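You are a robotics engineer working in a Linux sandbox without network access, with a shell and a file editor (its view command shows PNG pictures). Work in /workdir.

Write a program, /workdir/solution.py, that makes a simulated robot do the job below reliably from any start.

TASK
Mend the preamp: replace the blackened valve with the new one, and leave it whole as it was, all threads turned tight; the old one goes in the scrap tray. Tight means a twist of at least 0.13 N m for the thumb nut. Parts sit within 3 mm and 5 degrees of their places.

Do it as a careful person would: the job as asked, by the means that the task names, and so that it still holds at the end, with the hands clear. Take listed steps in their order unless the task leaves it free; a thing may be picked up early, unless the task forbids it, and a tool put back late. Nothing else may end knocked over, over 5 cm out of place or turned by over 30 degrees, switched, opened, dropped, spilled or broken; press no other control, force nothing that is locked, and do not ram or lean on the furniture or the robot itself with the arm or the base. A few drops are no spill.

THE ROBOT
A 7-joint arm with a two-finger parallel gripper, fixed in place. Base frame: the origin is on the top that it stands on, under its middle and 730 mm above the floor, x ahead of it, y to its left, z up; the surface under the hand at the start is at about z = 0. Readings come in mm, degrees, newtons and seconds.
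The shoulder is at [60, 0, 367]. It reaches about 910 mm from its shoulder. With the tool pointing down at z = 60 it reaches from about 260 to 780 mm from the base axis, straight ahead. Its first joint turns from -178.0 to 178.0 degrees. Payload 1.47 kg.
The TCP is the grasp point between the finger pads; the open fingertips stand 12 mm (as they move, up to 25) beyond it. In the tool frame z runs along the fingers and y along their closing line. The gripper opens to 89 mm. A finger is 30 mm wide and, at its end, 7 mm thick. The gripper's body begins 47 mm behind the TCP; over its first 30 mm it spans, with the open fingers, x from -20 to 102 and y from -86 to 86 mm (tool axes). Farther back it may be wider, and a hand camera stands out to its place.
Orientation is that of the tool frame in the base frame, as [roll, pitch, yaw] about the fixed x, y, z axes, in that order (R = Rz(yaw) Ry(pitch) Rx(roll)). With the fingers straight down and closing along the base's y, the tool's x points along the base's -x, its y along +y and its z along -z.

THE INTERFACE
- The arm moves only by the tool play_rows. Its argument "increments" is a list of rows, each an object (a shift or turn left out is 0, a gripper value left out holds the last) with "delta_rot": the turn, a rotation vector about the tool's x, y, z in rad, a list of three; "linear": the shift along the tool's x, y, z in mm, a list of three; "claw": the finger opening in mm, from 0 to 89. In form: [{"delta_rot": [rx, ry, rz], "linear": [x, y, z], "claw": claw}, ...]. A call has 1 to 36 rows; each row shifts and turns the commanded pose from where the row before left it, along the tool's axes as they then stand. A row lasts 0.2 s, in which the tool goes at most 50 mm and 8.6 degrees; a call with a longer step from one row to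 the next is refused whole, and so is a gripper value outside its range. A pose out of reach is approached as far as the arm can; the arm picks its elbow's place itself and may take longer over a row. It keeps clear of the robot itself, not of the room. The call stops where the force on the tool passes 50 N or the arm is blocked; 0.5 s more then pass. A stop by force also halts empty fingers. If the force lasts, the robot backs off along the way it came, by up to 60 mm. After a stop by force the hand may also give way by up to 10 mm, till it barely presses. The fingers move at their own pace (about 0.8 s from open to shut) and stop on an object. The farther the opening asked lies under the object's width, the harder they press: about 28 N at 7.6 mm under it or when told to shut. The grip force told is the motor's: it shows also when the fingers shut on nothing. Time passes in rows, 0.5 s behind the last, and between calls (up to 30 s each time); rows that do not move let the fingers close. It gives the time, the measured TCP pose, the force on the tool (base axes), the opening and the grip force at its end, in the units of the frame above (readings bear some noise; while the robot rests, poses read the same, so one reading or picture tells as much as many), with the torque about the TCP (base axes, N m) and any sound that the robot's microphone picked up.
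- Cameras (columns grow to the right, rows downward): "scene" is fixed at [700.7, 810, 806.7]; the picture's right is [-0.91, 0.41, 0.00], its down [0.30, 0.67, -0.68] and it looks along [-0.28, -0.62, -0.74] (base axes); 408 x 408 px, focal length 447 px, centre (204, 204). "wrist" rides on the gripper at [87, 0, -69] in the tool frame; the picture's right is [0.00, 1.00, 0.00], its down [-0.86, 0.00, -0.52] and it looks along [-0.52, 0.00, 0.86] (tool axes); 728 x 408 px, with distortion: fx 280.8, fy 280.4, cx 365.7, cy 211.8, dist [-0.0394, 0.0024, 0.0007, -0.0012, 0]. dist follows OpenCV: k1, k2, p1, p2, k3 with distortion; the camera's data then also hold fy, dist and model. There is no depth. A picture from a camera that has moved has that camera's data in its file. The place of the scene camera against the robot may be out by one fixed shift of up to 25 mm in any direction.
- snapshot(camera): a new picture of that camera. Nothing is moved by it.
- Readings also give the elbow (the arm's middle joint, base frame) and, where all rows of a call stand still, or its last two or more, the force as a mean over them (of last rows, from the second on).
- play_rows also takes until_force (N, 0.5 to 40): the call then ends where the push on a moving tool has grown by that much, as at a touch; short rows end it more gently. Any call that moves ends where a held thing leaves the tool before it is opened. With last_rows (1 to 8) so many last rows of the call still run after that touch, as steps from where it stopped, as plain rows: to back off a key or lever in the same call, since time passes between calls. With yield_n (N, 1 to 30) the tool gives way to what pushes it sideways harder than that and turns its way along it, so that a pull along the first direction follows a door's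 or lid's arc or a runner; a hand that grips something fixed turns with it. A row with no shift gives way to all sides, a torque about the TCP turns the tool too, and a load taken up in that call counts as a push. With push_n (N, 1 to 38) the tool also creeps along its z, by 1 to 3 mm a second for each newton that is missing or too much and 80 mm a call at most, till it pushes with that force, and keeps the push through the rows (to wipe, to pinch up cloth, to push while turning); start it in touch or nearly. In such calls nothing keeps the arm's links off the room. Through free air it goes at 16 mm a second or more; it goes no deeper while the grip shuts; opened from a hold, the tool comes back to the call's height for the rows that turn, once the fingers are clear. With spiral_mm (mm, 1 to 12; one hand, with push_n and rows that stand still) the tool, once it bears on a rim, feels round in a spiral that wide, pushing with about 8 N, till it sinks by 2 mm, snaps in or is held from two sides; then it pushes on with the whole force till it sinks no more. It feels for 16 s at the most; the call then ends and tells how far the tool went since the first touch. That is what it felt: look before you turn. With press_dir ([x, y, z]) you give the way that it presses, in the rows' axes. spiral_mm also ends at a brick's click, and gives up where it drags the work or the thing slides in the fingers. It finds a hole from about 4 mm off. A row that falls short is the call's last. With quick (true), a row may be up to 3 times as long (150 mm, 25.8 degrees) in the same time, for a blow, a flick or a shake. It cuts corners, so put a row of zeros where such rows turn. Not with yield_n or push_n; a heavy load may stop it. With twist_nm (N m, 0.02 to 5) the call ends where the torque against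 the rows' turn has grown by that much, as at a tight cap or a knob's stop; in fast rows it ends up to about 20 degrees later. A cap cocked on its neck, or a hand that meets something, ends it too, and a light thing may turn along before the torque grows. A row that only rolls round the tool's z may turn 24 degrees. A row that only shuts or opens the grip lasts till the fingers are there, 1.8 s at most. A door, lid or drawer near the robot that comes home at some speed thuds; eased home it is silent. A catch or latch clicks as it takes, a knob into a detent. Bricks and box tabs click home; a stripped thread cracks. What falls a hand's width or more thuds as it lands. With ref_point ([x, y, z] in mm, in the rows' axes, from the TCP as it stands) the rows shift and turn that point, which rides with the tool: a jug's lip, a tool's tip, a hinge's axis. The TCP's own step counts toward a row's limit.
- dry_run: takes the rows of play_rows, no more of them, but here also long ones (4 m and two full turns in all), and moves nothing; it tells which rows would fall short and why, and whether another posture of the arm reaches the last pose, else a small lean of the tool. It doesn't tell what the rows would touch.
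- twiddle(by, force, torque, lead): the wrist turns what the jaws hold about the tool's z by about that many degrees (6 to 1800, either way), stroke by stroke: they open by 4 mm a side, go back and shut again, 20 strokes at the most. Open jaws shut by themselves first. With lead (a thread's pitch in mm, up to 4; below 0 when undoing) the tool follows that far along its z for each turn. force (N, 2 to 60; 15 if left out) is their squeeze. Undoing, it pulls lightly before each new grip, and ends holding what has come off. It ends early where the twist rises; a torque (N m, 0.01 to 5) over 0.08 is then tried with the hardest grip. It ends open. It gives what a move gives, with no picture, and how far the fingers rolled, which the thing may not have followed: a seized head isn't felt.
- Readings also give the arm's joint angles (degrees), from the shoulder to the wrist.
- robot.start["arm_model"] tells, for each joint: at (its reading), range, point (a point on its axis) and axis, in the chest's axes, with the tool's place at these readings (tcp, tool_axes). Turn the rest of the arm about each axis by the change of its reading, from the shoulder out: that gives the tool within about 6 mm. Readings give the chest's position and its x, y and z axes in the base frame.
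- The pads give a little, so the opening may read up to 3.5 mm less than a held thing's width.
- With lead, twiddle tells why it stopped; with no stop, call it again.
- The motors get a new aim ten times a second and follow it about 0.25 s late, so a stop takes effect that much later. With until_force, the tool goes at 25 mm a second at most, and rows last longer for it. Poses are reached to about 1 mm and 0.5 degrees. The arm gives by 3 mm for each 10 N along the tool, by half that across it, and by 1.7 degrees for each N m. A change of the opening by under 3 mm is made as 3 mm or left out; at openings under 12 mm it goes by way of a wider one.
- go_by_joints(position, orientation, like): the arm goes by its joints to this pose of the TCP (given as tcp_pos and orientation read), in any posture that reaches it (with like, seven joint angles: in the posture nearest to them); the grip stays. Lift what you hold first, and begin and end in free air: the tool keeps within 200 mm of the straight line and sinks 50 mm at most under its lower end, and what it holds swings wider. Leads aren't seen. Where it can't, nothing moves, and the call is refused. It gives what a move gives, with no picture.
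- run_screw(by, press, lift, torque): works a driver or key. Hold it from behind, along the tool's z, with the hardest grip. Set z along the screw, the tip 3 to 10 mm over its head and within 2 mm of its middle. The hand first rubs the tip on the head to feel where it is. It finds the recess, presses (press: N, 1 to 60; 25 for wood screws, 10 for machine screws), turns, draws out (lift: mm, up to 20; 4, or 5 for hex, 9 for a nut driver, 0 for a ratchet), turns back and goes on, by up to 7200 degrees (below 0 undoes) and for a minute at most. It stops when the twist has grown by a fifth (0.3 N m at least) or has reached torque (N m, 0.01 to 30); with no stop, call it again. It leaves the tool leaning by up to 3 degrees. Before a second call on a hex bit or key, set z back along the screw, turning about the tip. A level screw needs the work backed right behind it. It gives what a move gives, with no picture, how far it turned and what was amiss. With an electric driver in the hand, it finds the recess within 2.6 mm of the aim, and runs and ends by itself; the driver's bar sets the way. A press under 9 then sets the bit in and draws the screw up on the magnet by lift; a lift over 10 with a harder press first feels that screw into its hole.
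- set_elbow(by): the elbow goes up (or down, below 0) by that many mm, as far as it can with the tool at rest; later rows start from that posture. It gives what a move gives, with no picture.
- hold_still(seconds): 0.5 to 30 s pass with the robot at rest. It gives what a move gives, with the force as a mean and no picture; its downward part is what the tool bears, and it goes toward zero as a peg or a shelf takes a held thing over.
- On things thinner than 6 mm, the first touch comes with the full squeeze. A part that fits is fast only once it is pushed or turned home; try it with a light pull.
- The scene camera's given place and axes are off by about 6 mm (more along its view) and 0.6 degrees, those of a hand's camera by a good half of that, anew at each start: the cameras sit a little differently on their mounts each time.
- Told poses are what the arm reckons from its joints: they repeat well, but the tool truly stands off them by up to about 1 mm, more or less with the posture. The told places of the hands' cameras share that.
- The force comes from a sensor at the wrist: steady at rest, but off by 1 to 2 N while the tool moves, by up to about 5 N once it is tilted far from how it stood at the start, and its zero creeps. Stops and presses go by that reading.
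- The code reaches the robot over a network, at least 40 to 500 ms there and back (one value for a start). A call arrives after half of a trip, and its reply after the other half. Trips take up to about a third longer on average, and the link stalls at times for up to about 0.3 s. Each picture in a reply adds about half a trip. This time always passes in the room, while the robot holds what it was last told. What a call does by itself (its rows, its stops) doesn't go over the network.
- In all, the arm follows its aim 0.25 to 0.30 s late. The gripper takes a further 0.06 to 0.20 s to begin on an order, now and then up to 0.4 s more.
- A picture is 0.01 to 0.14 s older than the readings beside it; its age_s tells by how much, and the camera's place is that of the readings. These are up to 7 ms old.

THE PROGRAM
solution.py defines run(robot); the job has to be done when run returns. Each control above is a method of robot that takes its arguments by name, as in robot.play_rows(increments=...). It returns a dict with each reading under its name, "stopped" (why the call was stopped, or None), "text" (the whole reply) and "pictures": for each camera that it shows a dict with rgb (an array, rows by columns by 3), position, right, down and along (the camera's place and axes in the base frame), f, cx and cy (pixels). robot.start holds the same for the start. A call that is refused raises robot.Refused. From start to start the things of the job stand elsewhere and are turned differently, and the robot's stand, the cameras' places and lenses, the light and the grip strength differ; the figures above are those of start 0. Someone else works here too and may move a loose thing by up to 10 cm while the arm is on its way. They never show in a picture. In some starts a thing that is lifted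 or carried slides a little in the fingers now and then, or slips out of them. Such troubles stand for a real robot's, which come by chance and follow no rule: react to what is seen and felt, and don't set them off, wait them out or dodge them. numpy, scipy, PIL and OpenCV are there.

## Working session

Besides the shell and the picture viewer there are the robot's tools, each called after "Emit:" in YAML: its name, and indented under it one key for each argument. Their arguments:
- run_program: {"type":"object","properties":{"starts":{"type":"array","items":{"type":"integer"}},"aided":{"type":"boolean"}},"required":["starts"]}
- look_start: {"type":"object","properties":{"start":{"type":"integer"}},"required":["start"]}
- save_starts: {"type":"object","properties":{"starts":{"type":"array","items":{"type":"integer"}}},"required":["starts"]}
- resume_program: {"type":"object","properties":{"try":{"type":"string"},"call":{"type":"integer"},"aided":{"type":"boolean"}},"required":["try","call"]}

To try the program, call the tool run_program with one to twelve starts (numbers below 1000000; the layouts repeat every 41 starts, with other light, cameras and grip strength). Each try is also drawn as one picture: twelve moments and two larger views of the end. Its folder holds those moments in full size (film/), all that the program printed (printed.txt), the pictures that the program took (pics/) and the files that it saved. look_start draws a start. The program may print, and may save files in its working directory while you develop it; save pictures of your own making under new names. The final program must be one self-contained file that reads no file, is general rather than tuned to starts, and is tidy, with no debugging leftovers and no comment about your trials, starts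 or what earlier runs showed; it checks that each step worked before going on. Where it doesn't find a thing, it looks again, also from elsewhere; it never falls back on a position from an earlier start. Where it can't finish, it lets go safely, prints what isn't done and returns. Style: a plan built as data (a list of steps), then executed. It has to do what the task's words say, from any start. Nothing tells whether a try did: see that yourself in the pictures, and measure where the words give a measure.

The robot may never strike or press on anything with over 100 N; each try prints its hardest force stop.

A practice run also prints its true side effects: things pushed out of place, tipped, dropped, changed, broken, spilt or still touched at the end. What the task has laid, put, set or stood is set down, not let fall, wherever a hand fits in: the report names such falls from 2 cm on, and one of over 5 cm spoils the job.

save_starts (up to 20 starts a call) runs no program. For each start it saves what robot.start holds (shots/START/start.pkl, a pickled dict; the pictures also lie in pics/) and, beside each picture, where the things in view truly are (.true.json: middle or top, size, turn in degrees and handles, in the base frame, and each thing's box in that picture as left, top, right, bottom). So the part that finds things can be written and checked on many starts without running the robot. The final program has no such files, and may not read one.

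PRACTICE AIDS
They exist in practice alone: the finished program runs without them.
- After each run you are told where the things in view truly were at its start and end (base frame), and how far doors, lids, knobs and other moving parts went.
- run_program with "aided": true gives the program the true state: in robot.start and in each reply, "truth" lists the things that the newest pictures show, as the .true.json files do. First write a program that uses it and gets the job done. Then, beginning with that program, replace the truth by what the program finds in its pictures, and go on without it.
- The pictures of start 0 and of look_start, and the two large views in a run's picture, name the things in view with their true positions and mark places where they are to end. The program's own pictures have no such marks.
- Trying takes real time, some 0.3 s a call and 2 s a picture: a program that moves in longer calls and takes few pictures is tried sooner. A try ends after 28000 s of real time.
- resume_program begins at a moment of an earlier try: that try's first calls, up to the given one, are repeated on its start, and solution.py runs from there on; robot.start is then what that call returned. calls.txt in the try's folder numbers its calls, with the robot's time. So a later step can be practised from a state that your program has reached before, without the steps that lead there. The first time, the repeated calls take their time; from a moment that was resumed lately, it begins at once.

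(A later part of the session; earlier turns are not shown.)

```bash
cd /workdir && grep -v 'search\|^$' runs/039_start9/trace.txt | sed -n '/#146/,$p' | grep -v 'survey\|view_from_above\|look$' | sed -e 's/stopped in row \([0-9]*\): the force on the tool changed.*/touch@\1/' -e 's/, /,/g' -e 's/  */ /g' | cut -c1-170 | head -120; ls runs/039_start9 runs/039_start9/film
```

```text
 best(1) 398 match 0.90 moved [-0.45 0.07 -0.26] [ 0. -0.08 -0.16]
 seen preamp True [586.28 361.65 -0.26] -89.97 err [0.3 0.7] true z 58.0 yaw -90.0 tilt 0
 best(1) 90 match 0.87 moved [-2.41 -2.55 0. ] [ 0. -0. 0.39]
 best(1) 90 match 0.98 moved [ 1.39 -2.8 0. ] [ 0. -0. 0.61]
 seen scrap tray True [467.91 86.76 0. ] -150.39 err [0.9 0.8] true z 4.0 yaw 30.0 tilt None
 best(1) 58 match 0.96 moved [-0.74 0.34 -0.09] [-0. -0. 0.]
 seen left thumb nut True [494.41 374.94 -0.09] 179.80 err [ 0.4 -0.1] true z 7.0 yaw 143.0 tilt 0
 best(1) 58 match 0.34 moved [ 2.67 -3.2 -0.07] [0. 0. 0.]
 best(1) 58 match 0.92 moved [ 0.01 0.28 -0.91] [ 0.05 1.72 -0. ]
 seen right thumb nut True [586.34 280.08 108.35] -89.97 err [0.3 1.1] true z 115.0 yaw 149.0 tilt 0
 best(1) 100 match 0.75 moved [-7.09 1.32 -0.06] [-4.24 0.26 -0. ]
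 best(1) 100 match 0.87 moved [ 5.01 2.02 -0.43] [ 4.66 -0.12 -0. ]
 seen new valve True [381.76 208.1 14.57] 70.16 err [0.4 1.2] true z 15.0 yaw 149.0 tilt 92
#153 256.60 swing<_swing<travel [586.2,279.7,181.1] az 0.20 q7 28 F [0.4,-0.3,-0.3] Mz -0.01 gap 0.00 
#154 258.70 grip<travel<_travel [586.1,279.9,181.0] az 0.20 q7 28 F [0.4,-0.1,0.1] Mz -0.01 gap 34.70 
 best(1) 58 match 0.82 moved [-0.41 -0.62 0.16] [-0. 0. -0.]
 best(1) 58 match 0.87 moved [ 1.97 -0.24 3.22] [-0.45 0.22 0. ]
 seen right thumb nut True [588.29 279.57 112.48] -89.97 err [2.3 0.6] true z 115.0 yaw 149.0 tilt 0
#157 260.80 come_down<close_on<pick_up [588.6,279.4,173.6] az 0.20 q7 28 F [0.4,-0.3,-0.3] Mz 0.00 gap 34.70 
#158 263.20 touch<touch<come_down {'until_force': 6} [588.3,279.3,139.6] az 0.20 q7 28 F [-0.1,-0.5,-0.3] Mz -0.01 gap 34.70 
#159 264.40 grip<shut_on<close_on [588.2,279.4,139.6] az 0.20 q7 28 F [0.2,0.1,-0.1] Mz 0.01 gap 19.50 
 hold [ 0.1 0. 27.12] [179.55 0. 90.17]
#160 265.80 pick_up<seize<recover [585.3,279.1,139.9] az 0.20 q7 28 F [2.7,2.6,-14.4] Mz -0.01 gap 19.20 
#161 267.00 pick_up<seize<recover [588.5,279.1,184.4] az 0.20 q7 28 F [0.1,-0.2,-0.2] Mz 0.00 gap 0.00 STOP stopped in row 1: the held thing left the tool; the commanded 
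 FAILED the arm was stopped on its way: stopped in row 1: the held thing left the tool; the commanded pose is now the measured one
 FAILED the right thumb nut slipped out of the jaws
#162 268.20 grip<get_clear<recover [588.5,279.2,184.4] az 0.20 q7 28 F [0.0,-0.1,0.1] Mz 0.00 gap 30.10 
#163 270.90 touch<touch<get_clear {'until_force': 15} [588.4,278.8,229.6] az 0.20 q7 28 F [0.1,-0.3,-0.2] Mz -0.01 gap 30.10 
 best(1) 398 match 0.70 moved [-4.72 -3.45 -0.66] [ 0.08 -0.06 -1.42]
 best(1) 398 match 0.93 moved [-0.09 2.16 -0.23] [ 0.09 -0.12 -0.42]
 seen preamp True [581.41 353.16 -0.23] -91.42 err [ 0.4 -0.3] true z 58.0 yaw -92.0 tilt 0
 best(1) 90 match 0.91 moved [ 0.25 -0.31 0. ] [ 0. -0. 0.24]
 seen scrap tray True [468.15 86.46 0. ] -150.15 err [1.2 0.5] true z 4.0 yaw 30.0 tilt None
 best(1) 58 match 0.99 moved [ 0.14 -0.14 -0.04] [-0. -0. 0.]
 seen left thumb nut True [494.55 374.81 -0.04] 179.80 err [ 0.6 -0.2] true z 7.0 yaw 143.0 tilt 0
 best(1) 58 match 0.36 moved [-4.07 -0.71 0.09] [-0. -0. -0.]
 best(1) 58 match 0.94 moved [-0.09 0.05 -0.38] [ 0.05 1.4 -0. ]
 seen right thumb nut True [579.14 271.47 108.97] -91.42 err [0.1 0.5] true z 115.0 yaw 145.0 tilt 0
 best(1) 100 match 0.82 moved [ 0.27 0.19 -0.1 ] [-0.14 0.17 -0. ]
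 best(1) 100 match 0.85 moved [ 4.13 2.44 -0.24] [ 3.22 -0.03 0. ]
 seen new valve True [381.88 208.01 14.76] 71.49 err [0.5 1.1] true z 15.0 yaw 149.0 tilt 92
#174 287.30 swing<_swing<travel [579.2,272.2,181.4] az -16.40 q7 44 F [0.1,0.0,-0.6] Mz -0.01 gap 0.00 
#175 288.70 grip<travel<_travel [579.1,272.0,181.3] az -16.40 q7 44 F [-0.1,-0.2,-0.2] Mz 0.00 gap 34.70 
 best(1) 58 match 0.91 moved [-0.27 -0.56 0.14] [-0. -0. -0.]
 seen right thumb nut True [578.87 270.91 109.11] -91.42 err [-0.1 -0.1] true z 115.0 yaw 145.0 tilt 0
#178 290.90 come_down<close_on<pick_up [579.4,271.5,170.3] az -16.40 q7 44 F [0.3,-0.3,-0.3] Mz -0.01 gap 34.70 
#179 293.40 touch<touch<come_down {'until_force': 6} [579.6,271.6,136.4] az -16.40 q7 44 F [0.2,0.0,0.2] Mz 0.00 gap 34.70 
#180 294.60 grip<shut_on<close_on [579.5,271.2,136.6] az -16.40 q7 44 F [-0.5,-1.3,0.5] Mz 0.00 gap 20.00 
 hold [-0.52 0. 27.49] [180. -0. 75.02]
#181 295.80 pick_up<seize<recover [575.8,271.2,137.3] az -16.40 q7 44 F [1.0,2.2,-15.4] Mz -0.03 gap 20.00 
#182 297.10 pick_up<seize<recover [579.7,271.9,182.8] az -16.40 q7 44 F [0.1,-0.3,0.0] Mz -0.01 gap 0.00 STOP stopped in row 1: the held thing left the tool; the commande
 FAILED the arm was stopped on its way: stopped in row 1: the held thing left the tool; the commanded pose is now the measured one
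 FAILED the right thumb nut slipped out of the jaws
#183 299.10 grip<get_clear<recover [579.8,271.0,182.5] az -16.40 q7 44 F [0.2,-0.1,-0.3] Mz -0.01 gap 30.10 
#184 301.50 touch<touch<get_clear {'until_force': 15} [579.3,271.5,227.5] az -16.40 q7 44 F [0.3,0.0,-0.4] Mz -0.01 gap 30.10 
 best(1) 398 match 0.94 moved [-2.96 -4.17 -0.18] [-0. -0.22 -1.08]
 seen preamp True [578.45 348.99 -0.18] -92.50 err [0.4 0.2] true z 58.0 yaw -93.0 tilt 0
 best(1) 90 match 0.85 moved [-0.11 -0.36 0. ] [0. 0. 0.84]
 best(1) 90 match 0.88 moved [-0.43 2.58 -0. ] [ 0. 0. -0.3]
 seen scrap tray True [465.59 84.65 -0. ] -150.80 err [-1.4 -1.3] true z 4.0 yaw 30.0 tilt None
 best(1) 58 match 0.97 moved [ 0.04 -0.25 -0.03] [ 0. -0. 0.]
 seen left thumb nut True [494.59 374.56 -0.03] 179.80 err [ 0.6 -0.4] true z 7.0 yaw 143.0 tilt 0
 best(1) 58 match 0.35 moved [-1.24 -1.52 0.03] [-0. -0. 0.]
 best(1) 58 match 0.93 moved [-0.49 -0.12 -0.12] [-0.08 1.99 -0. ]
 seen right thumb nut True [574.4 267.36 109.41] -92.51 err [0.4 0.4] true z 115.0 yaw 145.0 tilt 0
 best(1) 100 match 0.84 moved [-0.02 0.07 -0.14] [-0.24 -0.11 0. ]
 best(8) 100 match 0.86 moved [ 3. -0.34 -0.28] [ 4.73 -0.26 -0.19]
 seen new valve True [381.75 207.73 14.72] 75.91 err [0.3 0.8] true z 15.0 yaw 149.0 tilt 92
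#195 320.30 swing<_swing<travel [574.6,266.6,183.0] az 87.40 q7 -60 F [0.3,-0.5,-0.5] Mz -0.01 gap 0.00 
#196 322.40 grip<travel<_travel [575.2,267.5,181.9] az 87.40 q7 -60 F [-0.1,-0.1,-0.6] Mz 0.00 gap 34.70 
 best(1) 58 match 0.75 moved [-0.19 0.56 0. ] [-0. -0. 0.]
 best(4) 58 match 0.77 moved [-0.61 0.64 0.44] [-0. -0.82 -0. ]
 seen right thumb nut True [574.27 268.11 109.98] -92.50 err [0.3 1.1] true z 115.0 yaw 145.0 tilt 0
#199 324.50 come_down<close_on<pick_up [574.4,268.2,171.1] az 87.40 q7 -60 F [0.4,-0.4,-0.1] Mz 0.00 gap 34.70 
#200 327.00 touch<touch<come_down {'until_force': 6} [574.5,268.2,137.5] az 87.40 q7 -59 F [0.4,-0.1,-0.1] Mz 0.00 gap 34.70 
#201 328.20 grip<shut_on<close_on [574.4,268.1,137.5] az 87.40 q7 -59 F [-0.4,-0.2,-0.4] Mz 0.00 gap 20.00 
 hold [-0.04 0. 27.52] [180. 0.92 179.91]
#202 329.20 pick_up<seize<recover [570.9,267.7,137.8] az 87.50 q7 -59 F [2.5,2.5,-14.8] Mz 0.00 gap 20.00 
#203 330.40 pick_up<seize<recover [573.9,267.7,182.0] az 87.40 q7 -59 F [0.1,0.1,-0.5] Mz 0.00 gap 0.00 STOP stopped in row 1: the held thing left the tool; the commanded
 FAILED the arm was stopped on its way: stopped in row 1: the held thing left the tool; the commanded pose is now the measured one
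 FAILED the right thumb nut slipped out of the jaws
#204 331.70 grip<get_clear<give_up [573.9,267.8,182.0] az 87.40 q7 -59 F [0.3,-0.3,-0.5] Mz 0.00 gap 30.10 
#205 334.30 touch<touch<get_clear {'until_force': 15} [573.9,267.8,227.6] az 87.40 q7 -59 F [0.4,-0.1,-0.6] Mz -0.01 gap 30.10 
#206 335.60 give_up<_run_code<_run_module_as_main [574.1,267.6,330.4] az 87.40 q7 -59 F [0.4,-0.1,-0.3] Mz -0.01 gap 30.10 
runs/039_start9:
calls.txt
film
film.png
pics
printed.txt
solution.py
trace.txt
views.pkl

runs/039_start9/film:
00_0s.png
01_18s.png
02_42s.png
03_61s.png
04_79s.png
05_103s.png
06_124s.png
07_161s.png
08_191s.png
09_227s.png
10_287s.png
11_336s.png
```

```bash
cd /workdir && cat dev/drop.py; cat dev/trace.py; cat dev/util.py
```

```text
# ---- development: open the jaws on the way, to practise recoveries
_travel0=Handler.travel; _swing0=Arm.swing; _D={}
def _travel(s,goal,claw=None):
    import sys
    if 'rng' not in _D:
        _D['rng']=r=np.random.default_rng(int(s.arm.robot.start['pictures']['scene']['rgb'].sum())+DROPSEED)
        keys=[(n,w) for n in ('left thumb nut','right thumb nut','guard') for w in ('put_aside','line_up')]+[('blackened valve','inspect'),('new valve','line_up')]
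        keys=[k for k in keys if DROPONLY in k[0]]
        _D['due']={keys[i] for i in r.choice(len(keys),min(DROPS,len(keys)),replace=False)}
    key=(s.bench.held and s.bench.held.name,sys._getframe(1).f_code.co_name)
    if key in _D['due']: _D['due'].discard(key); _D['now']=key
    return _travel0(s,goal,claw)
def _swing(s,goal,joints):
    key=_D.pop('now',None)
    if not key: return _swing0(s,goal,joints)
    d=max(_D['rng'].uniform(-25,70),0); u=unit((goal.p-s.aim.p)*(1,1,0))
    if key[1]=='line_up': _swing0(s,goal.shifted(-u*d),joints)
    else: s.go(s.aim.shifted(u*d))
    L('   DROP',key,float(d),s.pose.p); print('DROP',key,round(d)); s.grip(s.gap+14); s.grip(0)
Handler.travel=_travel; Arm.swing=_swing
DROPS,DROPSEED,DROPONLY=3,0,''


# ---- development trace
import pickle as _pk, time as _tm, traceback as _tb
_LOG=open('trace.txt','w'); _TRUTH=[]; _VIEWS=[]
def L(*a):
    _LOG.write(' '.join(np.array2string(x,precision=2,suppress_small=True) if isinstance(x,np.ndarray) else f'{x:.2f}' if isinstance(x,float) else str(x) for x in a)+'\n'); _LOG.flush()
class _Robot:
    def __init__(s,r): s.r=r; s.start=r.start; s.Refused=r.Refused; s.n=0
    def __getattr__(s,name):
        f=getattr(s.r,name)
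        def g(**k):
            s.n+=1
            try: o=f(**k)
            except s.Refused as e:
                L(f'#{s.n} REFUSED',e,{a:np.round(b).tolist() for a,b in k.items() if a!='increments'},'from',s.q); raise
            s.q=o.get('joint angles')
            if o.get('truth'): _TRUTH[:]=o['truth']
            if name=='snapshot': L(f'#{s.n} look'); return o
            if name=='hold_still': return o
            x=o['text'].split('chest axes')[-1].split('\n')[1:]
            opts={a:b for a,b in k.items() if a not in('increments','position','orientation','like','camera')}
            import sys; fr=sys._getframe(1); st=[]
            while fr and len(st)<12:
                if fr.f_code.co_name not in('play','go','move','call','carry_out','run','g','w','<module>','_run0'): st.append(fr.f_code.co_name)
                if fr.f_code.co_name=='carry_out': break
                fr=fr.f_back
            L(f'#{s.n}',o['t'],'<'.join(st[:3]),opts or '',o['tcp_pos'],'az',round(wrap(o['orientation'][2]),1),'q7',round(o['joint angles'][6]),'F',o['wrist_force'],'Mz',o['moment'][2],'gap',o['finger_gap'],'STOP '+o['stopped'][:110] if o['stopped'] else '',' | '.join(l[:160] for l in x if l and not l.startswith(('mean','picture','stopped'))))
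            if o.get('truth'): _TRUTH[:]=o['truth']
            return o
        return g
def _wrap(cls,name,after):
    f=getattr(cls,name)
    def w(s,*a,**k):
        r=f(s,*a,**k); after(s,r,*a); return r
    setattr(cls,name,w)
def _truth(part):
    p=part.pose((0,0,25)) if 'valve' in part.name else part.pose((0,18,0)) if part.name=='preamp' else part.pose.p
    c=[t for t in _TRUTH if part.name.split()[-1] in t['name'].split()[-1:]]
    if not c: return ''
    t=min(c,key=lambda t:np.linalg.norm(np.array(t.get('centre',t.get('top')))[:2]-p[:2]))
    return f"err {np.round(p[:2]-t.get('centre',t.get('top'))[:2],1)} true z {t.get('centre',t.get('top'))[2]} yaw {t['yaw']} tilt {t.get('tilt')}"
def _seen(s,r,part,*a): L('   seen',part.name,r,*((part.pose.p,part.pose.yaw,_truth(part)) if r else ()))
_wrap(Bench,'spot',_seen); _wrap(Bench,'confirm',_seen)
_wrap(Handler,'check_grasp',lambda s,r,v,*a:L('   grasp',s.bench.grasp.p,np.degrees(Rotation.from_matrix(s.bench.grasp.R).as_euler('xyz')),'vs home',*([s.bench.home(s.bench.held).local((v.tool@s.bench.grasp).p)] if a else [])))
_wrap(Handler,'hold',lambda s,r,*a:L('   hold',s.bench.grasp.p,np.degrees(Rotation.from_matrix(s.bench.grasp.R).as_euler('xyz'))))
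def _keep(s,v):
    b=s.bench; _VIEWS.append(dict(n=s.arm.robot.n,told=(v.told.p,v.told.R),mount=v.mount.copy(),tool=(v.tool.p,v.tool.R),gap=s.arm.gap,wood=b.wood,truth=list(_TRUTH),held=b.held and b.held.name,grasp=b.held and (b.grasp.p,b.grasp.R),
        parts={p.name:(p.fitted,p.pose and (p.pose.p,p.pose.R)) for p in b.parts}))
_wrap(Handler,'look',_keep)
_fit0=fit; _best0=best_fit; _quiet=[0]
def _say(tag,model,pose,r): L('  ',tag,len(model.points),'match',float(r[1]),'moved',r[0].p-pose.p,np.degrees(turn_between(pose.R,r[0].R)))
def fit(views,model,pose,*a,**k):
    r=_fit0(views,model,pose,*a,**k)
    if _quiet[0]: _quiet[0]+=1
    else: _say('fit',model,pose,r)
    return r
def best_fit(views,model,gs,*a,**k):
    _quiet[0]=1; r=_best0(views,model,gs,*a,**k); _say(f'best({_quiet[0]-1})',model,gs[0],r); _quiet[0]=0; return r
_search0=Sight.search
def _search(s,*a,**k):
    r=_search0(s,*a,**k); L('   search',[(round(x[0],2),np.round(x[1].p[:2]).astype(int).tolist()) for x in r]); return r
Sight.search=_search
_sound0=soundness
def soundness(v,p):
    r=_sound0(v,p); L('   sound',r); return r
_stripe0=stripe_angle
def stripe_angle(v,p):
    r=_stripe0(v,p); L('   stripe',r,None if r is None else wrap(r+p.yaw),[(t['yaw']) for t in _TRUTH if t['name']=='valve']); return r
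_carry0=carry_out
def carry_out(job,name,*a):
    L('==',name,round(_tm.process_time())); return _carry0(job,name,*a)
_F0=Failed.__init__
def _F(s,m): _F0(s,m); L('   FAILED',m)
Failed.__init__=_F
_run0=run
def run(robot):
    try: _run0(_Robot(robot))
    finally: _pk.dump(_VIEWS,open('views.pkl','wb'))
_wrap(Job,'height_over_home',lambda s,r,*a:L('   height',float(r)))
import glob,json,pickle,sys,os,numpy as np,cv2
from PIL import Image
def source(): return ''.join(open(f).read() for f in sorted(glob.glob('/workdir/src/*.py')))
exec(compile(source(),'/workdir/solution.py','exec'),globals())
CAMT=Pose(vec(87.6,0.0,-69.4),np.column_stack([vec(0,1,0),vec(-0.857,0,-0.515),vec(-0.515,0,0.857)]))
def load(png,mount,gap=89,camt=None):
    pic=json.load(open(png.replace('.png','.json'))); pic['rgb']=np.array(Image.open(png).convert('RGB'))
    v=View(pic,mount)
    if 'wrist' in png: v.tool=v.told@(camt or CAMT).inv(); v.blinds=[(hand_model(gap),v.tool)]
    return v
def overlay(v,items,sc=3,crop=None,others=()):
    im=cv2.resize(np.clip(v.rgb*1.25,0,255).astype(np.uint8),None,fx=sc,fy=sc,interpolation=cv2.INTER_CUBIC)
    al=[]
    for m,pose in items:
        eye=pose.local(v.camera.p); P,T=m.edges(eye); W=pose(P)
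        k=v.shows(W,owner=m)&~m.hides(eye,P)
        for o,w in others: k&=~o.hides(w.local(v.camera.p),w.local(W),1.0)
        uv=(v.project(W[k])+0.5)*sc-0.5; al.append(uv)
        for u in uv: cv2.circle(im,(int(round(u[0]*16)),int(round(u[1]*16))),16,(0,255,255),-1,cv2.LINE_AA,4)
    if crop=='auto':
        al=np.vstack(al)
        if len(al):
            lo=np.maximum(al.min(0)-30,0).astype(int); hi=(al.max(0)+30).astype(int); im=im[lo[1]:hi[1],lo[0]:hi[0]]
    elif crop: im=im[crop[1]*sc:crop[3]*sc,crop[0]*sc:crop[2]*sc]
    return im
def tile(ims,cols,out='/workdir/dev/t.png',size=None):
    if size: ims=[cv2.resize(i,None,fx=min(size[0]/i.shape[1],size[1]/i.shape[0]),fy=min(size[0]/i.shape[1],size[1]/i.shape[0]),interpolation=cv2.INTER_AREA) for i in ims]
    w=max(i.shape[1] for i in ims);h=max(i.shape[0] for i in ims); rows=-(-len(ims)//cols)
    O=np.zeros((h*rows,w*cols,3),np.uint8)
    for k,i in enumerate(ims): O[k//cols*h:k//cols*h+i.shape[0],k%cols*w:k%cols*w+i.shape[1]]=i
    Image.fromarray(O).save(out)
np.set_printoptions(precision=2,suppress=True,linewidth=170)
def collected(folder):
    log,truth,cp,cR,az=pickle.load(open(folder+'/log.pkl','rb')); files=sorted(glob.glob(folder+'/pics/*wrist.png'))[1:]
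    cam=Pose(cp,cR); mount=np.zeros(6); out={}
    for (tag,pic,gap,*_),f in zip(log,files):
        pic=dict(pic,rgb=np.array(Image.open(f).convert('RGB'))); v=View(pic,mount); v.tool=v.told@cam.inv(); v.blinds=[(hand_model(gap),v.tool)]; v.gap=gap
        out.setdefault(tag,[]).append(v)
    T={}
    for t in truth: T[t['name'] if not(t['name']=='valve' and t['centre'][2]<30) else 'spare']=flat_pose(t['centre'],t['yaw'])
    T['preamp']=flat_pose(T['valve guard'].p,T['valve guard'].yaw)
    return out,T,mount
def dimfit(build,D0,groups,free,spans=(6,5,4,3,2,2,1.5,1.5),prior=2):
    "groups: list of [views, pose, slack6]"
    D=dict(D0); n=len(free); x=np.r_[[D[k] for k in free],np.zeros(6*len(groups))]; x0=x.copy()
    sl=np.r_[np.full(n,prior),np.concatenate([g[2] for g in groups])]
    def setx(x):
        D.update(zip(free,x[:n])); return build(type('D',(),D)),[g[1].nudged(x[n+6*i:n+6*i+6]) for i,g in enumerate(groups)]
    for span in spans:
        m,ps=setx(x); obs=[]
        for gi,g in enumerate(groups):
            for v in g[0]:
                A=ps[gi]; eye=A.local(v.camera.p); P,T=m.edges(eye); k=np.where(v.shows(A(P),span+2)&~m.hides(eye,P))[0]
                uv=v.project(A(P[k])); t=unit(v.project(A(P[k]+.01*T[k]))-uv); nn=t[:,::-1]*(1,-1); off,st=find_edges(v,uv,nn,span)
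                obs.append((gi,v,k,uv+nn*off[:,None],nn,np.sqrt(np.clip((st-.15)/.6,0,1))))
        def res(x):
            m,ps=setx(x); r=[]
            for gi,v,k,q,nn,w in obs:
                A=ps[gi]; P,T=m.edges(A.local(v.camera.p)); r.append(w*((v.project(A(P[np.minimum(k,len(P)-1)]))-q)*nn).sum(1)/(0.3*span))
            return np.concatenate(r+[(x-x0)/sl])
        r=res(x); J=np.stack([(res(x+1e-6*e)-r)/1e-6 for e in np.eye(len(x))],1); N=len(r)-len(x); d=np.zeros(len(x))
        for it in range(5):
            w=1/(1+(r+J@d)**2); w[N:]=1; d=-np.linalg.solve(J.T@(J*w[:,None]),J.T@(w*r))
        x=x+d
    print('res',np.median(np.abs(res(x)[:N]))*.3*span,{k:round(float(D[k]),2) for k in free})
    return setx(x)
def runviews(folder):
    R=pickle.load(open(folder+'/views.pkl','rb')); files=sorted(glob.glob(folder+'/pics/*wrist.png')); files=files[len(files)-len(R):]; out={}
    models={'guard':guard_model(),'nut':nut_model(),'valve':valve_model(46,12)}
    for r,f in zip(R,files):
        pic=json.load(open(f.replace('.png','.json'))); pic['rgb']=np.array(Image.open(f).convert('RGB'))
        v=View(pic,r['mount']); v.told=Pose(*r['told']); v.tool=Pose(*r['tool']); v.blinds=[(hand_model(r['gap']),v.tool)]; v.r=r; v.file=f
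        v.parts={k:(p[1] and Pose(*p[1])) for k,p in r['parts'].items()}; v.held=None
        if r['held']:
            v.held=models[r['held'].split()[-1]]; v.grasp=Pose(*r['grasp']); v.blinds.append((v.held,v.tool@v.grasp))
        out[r['n']]=v
    return out
def rebuild(folder,n=None):
    "a Job as it stood at look n, with the ground of the last survey before it"
    V=runviews('/workdir/runs/'+folder); ns=sorted(V); n=max(k for k in ns if n is None or k<=n); v=V[n]
    st=pickle.load(open('/workdir/shots/0/start.pkl','rb'))
    class R: start=st
    J=Job(R()); b=J.bench; S=[k for k in ns if V[k].tool.p[2]>320 and k<=n][-3:]
    b.old.home=b.new.home=Pose(vec(30,0,36))
    def setparts(v):
        for p in b.parts:
            fitted,pose=v.r['parts'][p.name]; p.fitted=fitted; p.pose=pose and Pose(*pose)
        b.set_fitted(b.guard,b.guard.fitted)
        for p in b.parts:
            if p.pose: p.posture=p.postures[0] if 'valve' not in p.name else STANDING if p.pose.tilt<30 else LYING
        b.held=next((p for p in b.parts if p.name==v.r['held']),None); b.grasp=v.held and v.grasp
    nxt=[k for k in ns if k>S[-1]]; setparts(V[nxt[0]] if nxt else v)
    b.wood=wood_hues([V[k] for k in S]); b.ground=Ground(Sight([V[k] for k in S],b.wood),b.things()); setparts(v)
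    J.arm.aim=J.arm.pose=v.tool; J.arm.gap=v.r['gap']; J.views=[V[k] for k in S]; J.V=V
    return J
def mapimage(J,marks=()):
    g=J.bench.ground; S=Sight(J.views,J.bench.wood)
    col=np.zeros((len(g.cells),3)); w=np.zeros(len(g.cells))
    for v in J.views:
        k=v.shows(g.cells)&(w==0); col[k]=v.colours(g.cells[k]); w[k]=1
    a=np.clip(g.mapped(col.T).transpose(1,2,0)*1.3,0,255); b=a*0.5
    b[...,0]+=np.clip(g.heights*1.5,0,127); b[...,2]+=(g.room>6)*120
    b[g.mapped(np.min([m.distance(p.local(g.cells+UP*5)) for m,p in J.bench.things()],0))<3]=255,255,0
    for m in marks: b[g.index(m)]=0,255,0
    for r in (310,670,780): b[g.index(circle(r,0,200)+J.chain.foot)]=255,255,255
    f=lambda x: cv2.resize(np.ascontiguousarray(x[220+20:220+190,220-60:220+150][::-1,::-1]).astype(np.uint8),None,fx=2.5,fy=2.5,interpolation=cv2.INTER_NEAREST)
    return [f(a),f(b)]
```

```bash
cd /workdir && cat runs/039_start2/printed.txt | cut -c1-150; W=170 dev/ctx 039 2 'out of reach' 22 1 1 | grep -v 'best(1)'; W=170 dev/ctx 039 2 "didn't get" 8 2 1
```

```text
DROP ('guard', 'put_aside') 1
Trying to take off the guard: the guard slipped out of the jaws.
Trying to take off the guard: the guard lies out of reach.
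Trying to tell which valve is blackened: the preamp isn't where it was.
Trying to tell which valve is blackened: the arm didn't get there: None.
Trying to tell which valve is blackened: the arm didn't get there: None.
Trying to tell which valve is blackened: the arm didn't get there: None.
Not done: tell which valve is blackened; pull the blackened valve; lay the blackened valve in the scrap tray; fit the new valve; put the guard back; s
 best(45) 214 match 0.38 moved [ -0.4 -10.79 0.17] [-0.02 -0.02 -1.33]
 seen guard False
#190 326.40 swing<_swing<travel [424.2,270.9,215.1] az 36.80 q7 -1 F [1.3,-0.2,1.3] Mz 0.09 gap 0.00 
#192 look
 best(4) 214 match 0.93 moved [-0.84 -0.71 -6.75] [-0.03 0.66 0.47]
 best(45) 214 match 0.42 moved [-3.32 -3.76 0.15] [-0. 0. 3.96]
 seen guard False
#193 329.90 swing<_swing<view_from_above [689.1,120.4,329.6] az 11.00 q7 0 F [0.5,-0.8,0.3] Mz 0.06 gap 0.00 
#195 look
#196 332.50 swing<_swing<view_from_above [505.2,460.5,329.9] az 45.70 q7 1 F [0.7,-0.2,1.4] Mz 0.06 gap 0.00 
#198 look
#199 335.10 swing<_swing<view_from_above [236.5,392.7,390.2] az 65.80 q7 -1 F [0.4,0.0,1.1] Mz 0.03 gap 0.00 
#201 look
#202 337.80 swing<_swing<view_from_above [403.0,164.5,389.7] az 25.90 q7 -1 F [-0.1,-0.1,0.5] Mz 0.01 gap 0.00 
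#204 look
 best(45) 214 match 0.29 moved [8.36 3.51 0.52] [ 0.03 0.04 -1.97]
 best(45) 214 match 0.28 moved [5.5 7.95 0.13] [-0. 0.01 2.19]
 seen guard False
 seen guard True [476.5 332. 44.6] -139.50 err [-29.5 1. ] true z 100.0 yaw -142.0 tilt 0
 FAILED the guard lies out of reach
#205 349.70 grip<get_clear<recover [402.9,166.1,390.2] az 25.90 q7 0 F [-0.3,-0.2,0.3] Mz 0.01 gap 29.90 
 best(45) 214 match 0.02 moved [ 1.31 -2.3 -0.25] [ 0. -0.01 -0.24]
 best(45) 214 match 0.15 moved [ 4.99 -10.44 -0. ] [ 0. 0. -23.34]
 best(45) 214 match 0.04 moved [-2.96 14.83 -0.01] [0. 0. 1.65]
 best(45) 214 match 0.05 moved [ 0.57 -18.07 0.04] [-0. 0. 18.25]
 seen guard False
#276 REFUSED it found no way there; nothing moved {'position': [-22.0,179.0,236.0],'like': [129.0,-48.0,0.0,170.0,-14.0,66.0,127.0],'orientation': [180.0,-15.0,9.0]} from
 FAILED the robot refused: it found no way there; nothing moved
#277 494.40 swing<_swing<travel [4.0,182.3,232.4] az 50.30 q7 61 F [0.3,-0.4,0.0] Mz 0.03 gap 0.00 
 FAILED the arm didn't get there: None
#278 495.60 grip<get_clear<recover [4.0,182.3,232.4] az 50.30 q7 61 F [0.5,-0.2,-0.2] Mz 0.02 gap 29.90 
#279 496.70 survey<recover [4.7,181.8,330.4] az 50.30 q7 61 F [-0.2,-0.4,-0.2] Mz 0.03 gap 0.00 
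```

```bash
cd /workdir && cat runs/039_start8/printed.txt | cut -c1-150; W=170 dev/ctx 039 8 'DROP' 1 32 2 | grep -v 'best(1)'; W=170 dev/ctx 039 8 "didn't get" 6 2 1
```

```text
DROP ('right thumb nut', 'put_aside') 0
Trying to take off the right thumb nut: the right thumb nut slipped out of the jaws.
DROP ('guard', 'put_aside') 51
Trying to take off the guard: the guard slipped out of the jaws.
Trying to take off the guard: the guard isn't where it was.
Trying to pull the blackened valve: the fingers met something at the blackened valve.
Trying to pull the blackened valve: the arm didn't get there: None.
Trying to pull the blackened valve: the arm didn't get there: None.
Trying to pull the blackened valve: the arm didn't get there: None.
Not done: pull the blackened valve; lay the blackened valve in the scrap tray; fit the new valve; put the guard back; screw on the left thumb nut; scr
#181 302.50 _swing<travel<_travel [551.2,270.5,180.2] az 37.40 q7 -8 F [0.0,0.3,-0.4] Mz 0.01 gap 44.00 
 DROP ('guard','put_aside') 50.71 [551.2 270.5 180.2]
#182 303.60 grip<_swing<travel [550.2,270.8,180.1] az 37.40 q7 -8 F [0.4,-0.1,0.4] Mz 0.01 gap 57.50 
#183 305.00 grip<_swing<travel [550.2,270.7,180.0] az 37.40 q7 -8 F [0.3,-0.1,0.5] Mz 0.01 gap 0.00 
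 FAILED the guard slipped out of the jaws
#184 306.30 grip<get_clear<recover [550.2,270.7,179.9] az 37.40 q7 -8 F [0.3,-0.2,0.3] Mz 0.01 gap 30.00 
#185 308.90 touch<touch<get_clear uf15 [550.8,270.9,225.0] az 37.40 q7 -8 F [0.3,0.2,-0.3] Mz 0.00 gap 30.00 
#186 310.20 survey<recover [550.9,270.8,330.1] az 37.40 q7 -8 F [0.2,0.3,0.7] Mz 0.02 gap 0.00 
#187 312.10 swing<_swing<view_from_above [371.0,282.2,390.2] az 42.50 q7 0 F [0.3,0.3,0.6] Mz 0.01 gap 0.00 
#189 look
#190 315.80 swing<_swing<view_from_above [587.0,216.3,389.8] az 22.60 q7 0 F [0.7,0.1,0.6] Mz 0.02 gap 0.00 
#192 look
#193 319.50 swing<_swing<view_from_above [479.6,16.1,389.6] az 2.40 q7 0 F [0.2,0.2,0.7] Mz -0.01 gap 0.00 
#195 look
 seen preamp True [522.82 313.84 0.07] -142.60 err [-0.2 0.5] true z 58.0 yaw -143.0 tilt 0
 best(6) 90 match 0.85 moved [ 0.72 3.66 -0. ] [ 0. -0. -0.01]
 seen scrap tray True [566.29 35.14 -0. ] 44.49 err [ 0.3 -0.9] true z 4.0 yaw -135.0 tilt None
 best(45) 214 match 0.50 moved [-6.39 8.94 -0.06] [0.01 0.01 0.29]
 seen guard False
 seen left thumb nut True [448.82 390.32 0. ] 150.10 err [-1.2 0.3] true z 7.0 yaw 53.0 tilt 0
 seen right thumb nut True [539.09 465.23 -0. ] -164.74 err [-0.9 0.2] true z 7.0 yaw 77.0 tilt 0
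 seen new valve True [652.74 269.24 15.11] -52.89 err [ 0.4 -0.4] true z 15.0 yaw 26.0 tilt 92
#196 325.40 swing<_swing<travel [551.0,271.9,242.7] az 28.80 q7 0 F [0.3,0.2,0.2] Mz 0.00 gap 0.00 
#198 look
 best(45) 214 match 0.38 moved [-2.93 2.73 -0.07] [ 0. -0.01 1.26]
 best(45) 214 match 0.36 moved [-2.92 3.19 0.04] [ 0. -0.01 0.15]
 best(45) 214 match 0.30 moved [ 1.49 -1.2 -0.15] [-0. 0. -4.84]
 best(45) 214 match 0.26 moved [ 0.16 0.21 -0.04] [ 0. -0. -7.68]
 seen guard False
#290 REFUSED it found no way there; nothing moved {'position': [-9.0,189.0,236.0],'like': [124.0,-47.0,0.0,170.0,-14.0,65.0,126.0],'orientation': [180.0,-15.0,4.0]} from 
 FAILED the robot refused: it found no way there; nothing moved
#291 516.00 swing<_swing<travel [9.2,190.3,232.9] az 31.10 q7 90 F [0.1,0.5,0.8] Mz -0.01 gap 0.00 
 FAILED the arm didn't get there: None
#292 517.20 grip<get_clear<recover [9.1,190.3,233.0] az 31.20 q7 90 F [0.3,0.5,0.8] Mz -0.01 gap 30.00 
#293 518.50 survey<recover [8.8,190.8,329.9] az 31.20 q7 89 F [0.1,0.5,0.6] Mz -0.01 gap 0.00 
```

```bash
cd /workdir && cat runs/039_start15/printed.txt | cut -c1-150; W=175 dev/ctx 039 15 "doesn't go home" 112 1 1 | grep -v 'best(1)\|look$' | cut -c1-165
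```

```text
DROP ('right thumb nut', 'put_aside') 0
Trying to take off the right thumb nut: the right thumb nut slipped out of the jaws.
DROP ('blackened valve', 'inspect') 0
Trying to lay the blackened valve in the scrap tray: the blackened valve slipped out of the jaws.
Trying to fit the new valve: the new valve doesn't go home.
Trying to fit the new valve: the new valve doesn't go home.
Trying to fit the new valve: the place for the new valve isn't free.
Trying to fit the new valve: the place for the new valve isn't free.
Not done: fit the new valve; put the guard back; screw on the left thumb nut; screw on the right thumb nut; slide the preamp back; look the work over.
#315 537.30 swing<_swing<travel [420.8,435.9,180.3] az 50.40 q7 1 F [-0.1,0.8,0.2] Mz -0.01 gap 43.00 
#316 540.70 touch<touch<travel uf10 [420.3,435.8,110.9] az 50.50 q7 1 F [0.1,0.6,0.2] Mz 0.00 gap 43.00 
 best(15) 100 match 0.70 moved [-1.01 -1.72 -0.09] [ 0. -0. 0.]
 best(15) 100 match 0.27 moved [-8.61 6.46 0.11] [-0. -0. 0.]
 best(15) 100 match 0.31 moved [ 6.9 -4.81 0.03] [-0. -0. -0.]
 best(15) 100 match 0.20 moved [-0.48 8.65 0.07] [ 0. -0. 0.]
 best(45) 100 match 0.64 moved [-2.4 -8.36 -0.19] [ 5.83 0.28 -0.17]
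 seen new valve True [419.56 435.89 11.97] 120.09 err [-0.4 -1.1] true z 37.0 yaw 135.0 tilt 0
 stripe 14.73 134.81 [-154.0,135.0]
#319 544.20 travel<_travel<approach [420.0,436.4,179.9] az 50.50 q7 1 F [0.3,0.1,0.0] Mz 0.00 gap 43.00 
#320 545.70 swing<_swing<travel [420.5,436.0,180.1] az 84.80 q7 -35 F [0.3,0.2,-0.1] Mz -0.01 gap 43.00 
#321 549.10 touch<touch<travel uf10 [420.6,435.9,110.8] az 84.60 q7 -34 F [0.0,0.3,0.2] Mz -0.01 gap 43.00 
 best(15) 100 match 0.80 moved [-2.55 -5.2 -0.09] [0. 0. 0.]
 seen new valve True [420.05 435.99 11.91] 134.81 err [ 0.1 -1. ] true z 37.0 yaw 135.0 tilt 0
#324 551.60 come_down<close_on<pick_up [420.0,436.6,99.3] az 84.60 q7 -34 F [0.2,0.4,0.1] Mz 0.00 gap 43.00 
#325 554.00 touch<touch<come_down uf6 [420.8,436.0,65.6] az 84.60 q7 -34 F [0.1,0.6,0.0] Mz 0.00 gap 43.00 
#326 555.30 grip<shut_on<close_on [420.8,436.1,65.9] az 84.60 q7 -34 F [0.0,0.6,0.2] Mz 0.00 gap 27.60 
 hold [-0.28 -0. 53.99] [-179.92 -0.06 -50.21]
#327 556.50 pick_up<fetch<fit_new_valve [420.3,436.4,76.1] az 84.60 q7 -34 F [-0.2,0.0,-0.9] Mz -0.01 gap 27.60 
#328 557.50 pick_up<fetch<fit_new_valve [420.5,436.2,110.9] az 84.60 q7 -34 F [-0.1,0.3,-0.8] Mz -0.01 gap 27.60 
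 best(25) 100 match 0.84 moved [-0.21 -0.3 -0.26] [ 0.06 -0.08 -0. ]
 grasp [-0.6 -0.18 54.25] [-179.86 0.01 -50.21] vs home
 stripe -3.07 131.74 [-154.0,134.0]
#331 560.10 travel<_travel<line_up [419.8,435.4,179.9] az 84.60 q7 -34 F [0.0,0.5,-0.8] Mz 0.00 gap 27.60 
#332 562.60 swing<_swing<travel [488.4,373.8,179.7] az 157.00 q7 -116 F [0.4,0.6,-0.9] Mz -0.01 gap 27.30 
#333 565.60 touch<touch<travel uf10 [488.7,373.6,127.4] az 157.50 q7 -116 F [-0.4,0.4,-0.5] Mz 0.00 gap 27.30 
 best(2) 100 match 0.88 moved [-0.55 0.28 -1.56] [-0.05 0.04 -0. ]
 grasp [ 0.01 -0.14 55.81] [-179.91 -0.03 -48.36] vs home
 seen preamp True [515.94 386.86 0.59] -154.32 err [-0.3 -0.4] true z 58.0 yaw -154.0 tilt 0
#336 568.10 line_up<fit_new_valve [490.4,376.4,114.7] az 157.50 q7 -116 F [-0.4,0.3,-0.8] Mz -0.01 gap 27.30 
#337 570.20 touch<touch<line_up uf3.0 [491.2,376.7,105.4] az 157.50 q7 -116 F [0.3,0.5,0.2] Mz 0.00 gap 27.30 STOP touch@7
 best(5) 100 match 0.81 moved [ 0.73 -0.26 -0. ] [-0.05 0.03 -0. ]
 grasp [-0.77 -0.09 56.85] [-179.95 -0.06 -48.36] vs home [-1.94 -0.94 12. ]
#340 572.40 line_up<fit_new_valve [489.6,376.8,108.1] az 157.50 q7 -116 F [0.0,0.4,-0.5] Mz -0.01 gap 27.30 
#341 573.30 settle<sink<fit_new_valve [488.1,374.8,108.2] az 157.50 q7 -116 F [0.1,0.4,-0.4] Mz -0.01 gap 27.30 
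#342 574.90 touch<touch<sink uf4 [488.6,375.1,105.5] az 157.50 q7 -116 F [0.2,0.3,0.4] Mz 0.00 gap 27.30 STOP touch@5
 grasp [-0.81 -0.14 56.95] [-180. -0.08 -48.36] vs home [-0.68 -0.81 12. ]
#345 577.00 sink<fit_new_valve [488.2,374.3,108.3] az 157.50 q7 -116 F [0.2,0.6,-0.7] Mz -0.01 gap 27.30 
#346 577.90 settle<sink<fit_new_valve [488.3,374.4,108.4] az 157.50 q7 -116 F [0.2,0.5,-0.5] Mz -0.01 gap 27.30 
#347 579.40 touch<touch<sink uf4 [488.7,375.0,105.3] az 157.50 q7 -116 F [0.0,0.2,0.5] Mz 0.00 gap 27.30 STOP touch@4
 grasp [-0.65 -0.13 56.75] [179.97 -0.09 -48.37] vs home [-0.54 -0.85 12. ]
 seen preamp True [515.76 387.03 0.7 ] -154.39 err [-0.5 -0.2] true z 58.0 yaw -154.0 tilt 0
#350 581.60 sink<fit_new_valve [488.6,374.6,108.4] az 157.50 q7 -116 F [0.1,0.4,-0.8] Mz -0.01 gap 27.30 
#351 582.40 settle<sink<fit_new_valve [488.7,374.7,108.6] az 157.50 q7 -116 F [0.1,0.6,-0.7] Mz -0.01 gap 27.30 
#352 584.00 touch<touch<sink uf4 [488.3,374.1,104.6] az 157.50 q7 -116 F [0.4,0.2,-0.2] Mz 0.00 gap 27.30 STOP touch@5
#353 585.70 press<push_home<fit_new_valve {'push_n': 15,'yield_n': 2} [490.0,374.8,103.6] az 157.80 q7 -116 F [-1.2,-1.0,13.2] Mz 0.13 gap 27.30 
#354 586.50 press<push_home<fit_new_valve [488.7,374.4,104.2] az 157.40 q7 -115 F [3.0,3.2,2.2] Mz 0.01 gap 27.30 
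#355 587.40 press<push_home<fit_new_valve [488.9,374.6,104.2] az 157.40 q7 -115 F [2.2,2.7,1.9] Mz 0.01 gap 27.30 
#356 588.20 press<push_home<fit_new_valve [488.8,373.9,104.4] az 157.40 q7 -115 F [2.2,2.1,1.3] Mz 0.01 gap 27.30 
#357 590.30 fit_new_valve [487.6,372.9,123.3] az 157.40 q7 -115 F [0.3,0.4,-0.6] Mz -0.01 gap 27.30 
#358 591.40 travel<_travel<line_up [487.9,373.3,177.9] az 157.40 q7 -115 F [0.3,0.7,-0.3] Mz -0.01 gap 27.30 
#359 592.30 swing<_swing<travel [488.5,374.8,179.9] az 157.40 q7 -116 F [0.1,0.5,-0.7] Mz -0.01 gap 27.30 
#360 594.90 touch<touch<travel uf10 [488.6,374.6,130.2] az 157.40 q7 -116 F [0.3,0.2,-0.7] Mz 0.00 gap 27.30 
 grasp [ 0.15 -0.23 55.51] [-179.97 -0.01 -48.37] vs home
 seen preamp True [515.6 386.87 0.71] -154.30 err [-0.6 -0.3] true z 58.0 yaw -154.0 tilt 0
#363 597.70 line_up<fit_new_valve [490.2,376.7,113.8] az 157.40 q7 -116 F [0.1,0.3,-0.5] Mz 0.00 gap 27.30 
#364 599.80 touch<touch<line_up uf3.0 [490.6,377.1,105.4] az 157.40 q7 -116 F [0.2,0.5,0.7] Mz -0.01 gap 27.30 STOP touch@7
 grasp [-0.68 -0.25 56.7 ] [-179.97 0.01 -48.37] vs home [-1.95 -1.33 12. ]
#367 602.00 line_up<fit_new_valve [490.2,376.0,108.2] az 157.40 q7 -116 F [0.1,0.5,-0.4] Mz -0.01 gap 27.30 
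#368 602.80 settle<sink<fit_new_valve [487.9,374.5,108.0] az 157.40 q7 -116 F [0.1,0.3,-0.4] Mz -0.01 gap 27.30 
#369 604.40 touch<touch<sink uf4 [489.0,375.3,105.4] az 157.40 q7 -116 F [-0.1,0.6,0.8] Mz -0.01 gap 27.30 STOP touch@5
 grasp [-0.39 -0.23 56.3 ] [-179.94 0.07 -48.37] vs home [-0.45 -0.2 12. ]
#372 606.60 sink<fit_new_valve [488.7,374.4,107.9] az 157.40 q7 -116 F [0.1,0.4,-0.5] Mz -0.01 gap 27.30 
#373 607.50 settle<sink<fit_new_valve [488.7,374.4,107.8] az 157.40 q7 -116 F [0.2,0.5,-0.2] Mz -0.01 gap 27.30 
#374 609.00 touch<touch<sink uf4 [488.9,374.4,103.9] az 157.40 q7 -116 F [-0.1,-0.8,1.6] Mz 0.01 gap 27.30 STOP touch@5
#375 610.70 press<push_home<fit_new_valve {'push_n': 15,'yield_n': 2} [489.7,374.4,103.9] az 158.10 q7 -116 F [-0.9,-0.4,12.4] Mz 0.10 gap 27.30 
#376 611.50 press<push_home<fit_new_valve [488.4,373.6,104.0] az 157.80 q7 -116 F [2.7,2.7,1.9] Mz 0.02 gap 27.30 
#377 612.40 press<push_home<fit_new_valve [488.5,374.0,104.0] az 157.80 q7 -116 F [1.4,1.7,3.2] Mz 0.03 gap 27.30 
#378 613.20 press<push_home<fit_new_valve [488.5,373.8,104.4] az 157.70 q7 -115 F [2.4,2.1,0.5] Mz 0.01 gap 27.30 
#379 615.30 fit_new_valve [487.5,373.5,123.8] az 157.70 q7 -115 F [0.2,0.4,-0.3] Mz -0.01 gap 27.30 
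#380 616.40 travel<_travel<line_up [487.6,373.4,178.7] az 157.70 q7 -115 F [-0.2,0.5,-0.3] Mz -0.01 gap 27.30 
#381 617.30 swing<_swing<travel [488.6,374.5,180.4] az 157.20 q7 -116 F [0.5,0.6,0.0] Mz -0.01 gap 27.30 
#382 620.10 touch<touch<travel uf10 [488.3,374.2,129.9] az 157.20 q7 -116 F [0.0,0.2,-0.6] Mz 0.00 gap 27.30 
 grasp [-0.38 -0.29 56.18] [-179.94 0.09 -48.36] vs home
 seen preamp True [515.59 387.01 0.67] -154.30 err [-0.6 -0.2] true z 58.0 yaw -154.0 tilt 0
#385 622.90 line_up<fit_new_valve [489.0,376.5,114.4] az 157.20 q7 -116 F [0.0,0.1,-0.4] Mz -0.01 gap 27.30 
#386 625.10 touch<touch<line_up uf3.0 [489.9,376.7,105.3] az 157.20 q7 -115 F [0.0,0.7,0.7] Mz -0.01 gap 27.30 STOP touch@8
 best(5) 100 match 0.84 moved [ 0.36 -0.13 0. ] [-0.01 -0. -0. ]
 grasp [-0.77 -0.27 56.65] [-179.95 0.09 -48.36] vs home [-2.85 -1.06 12. ]
#389 627.30 line_up<fit_new_valve [489.7,376.8,108.1] az 157.20 q7 -115 F [-0.1,0.1,-0.7] Mz -0.01 gap 27.30 
#390 628.20 settle<sink<fit_new_valve [488.1,374.7,108.5] az 157.20 q7 -115 F [0.2,0.2,-0.3] Mz -0.02 gap 27.30 
#391 629.60 touch<touch<sink uf4 [488.3,374.2,104.0] az 157.20 q7 -115 F [0.4,-0.1,0.4] Mz 0.00 gap 27.30 STOP touch@4
#392 631.30 press<push_home<fit_new_valve {'push_n': 15,'yield_n': 2} [489.9,374.5,103.8] az 158.00 q7 -116 F [0.7,-0.7,11.8] Mz 0.12 gap 27.30 
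#393 632.10 press<push_home<fit_new_valve [489.2,374.5,104.0] az 157.70 q7 -116 F [2.8,2.6,3.4] Mz 0.01 gap 27.30 
#394 633.00 press<push_home<fit_new_valve [488.8,374.3,104.0] az 157.60 q7 -116 F [1.8,2.1,2.6] Mz 0.01 gap 27.30 
#395 633.90 press<push_home<fit_new_valve [489.0,374.3,104.1] az 157.60 q7 -116 F [2.8,1.4,1.9] Mz 0.01 gap 27.30 
#396 634.70 press<push_home<fit_new_valve [488.8,374.2,104.5] az 157.60 q7 -116 F [2.9,1.9,0.9] Mz 0.01 gap 27.30 
#397 636.80 fit_new_valve [488.2,373.5,124.3] az 157.60 q7 -116 F [0.1,0.2,-0.5] Mz -0.01 gap 27.30 
 FAILED the new valve doesn't go home
#398 639.20 touch<touch<get_clear uf15 [488.7,373.8,169.1] az 157.60 q7 -116 F [0.5,0.4,-0.3] Mz -0.01 gap 27.30 
```

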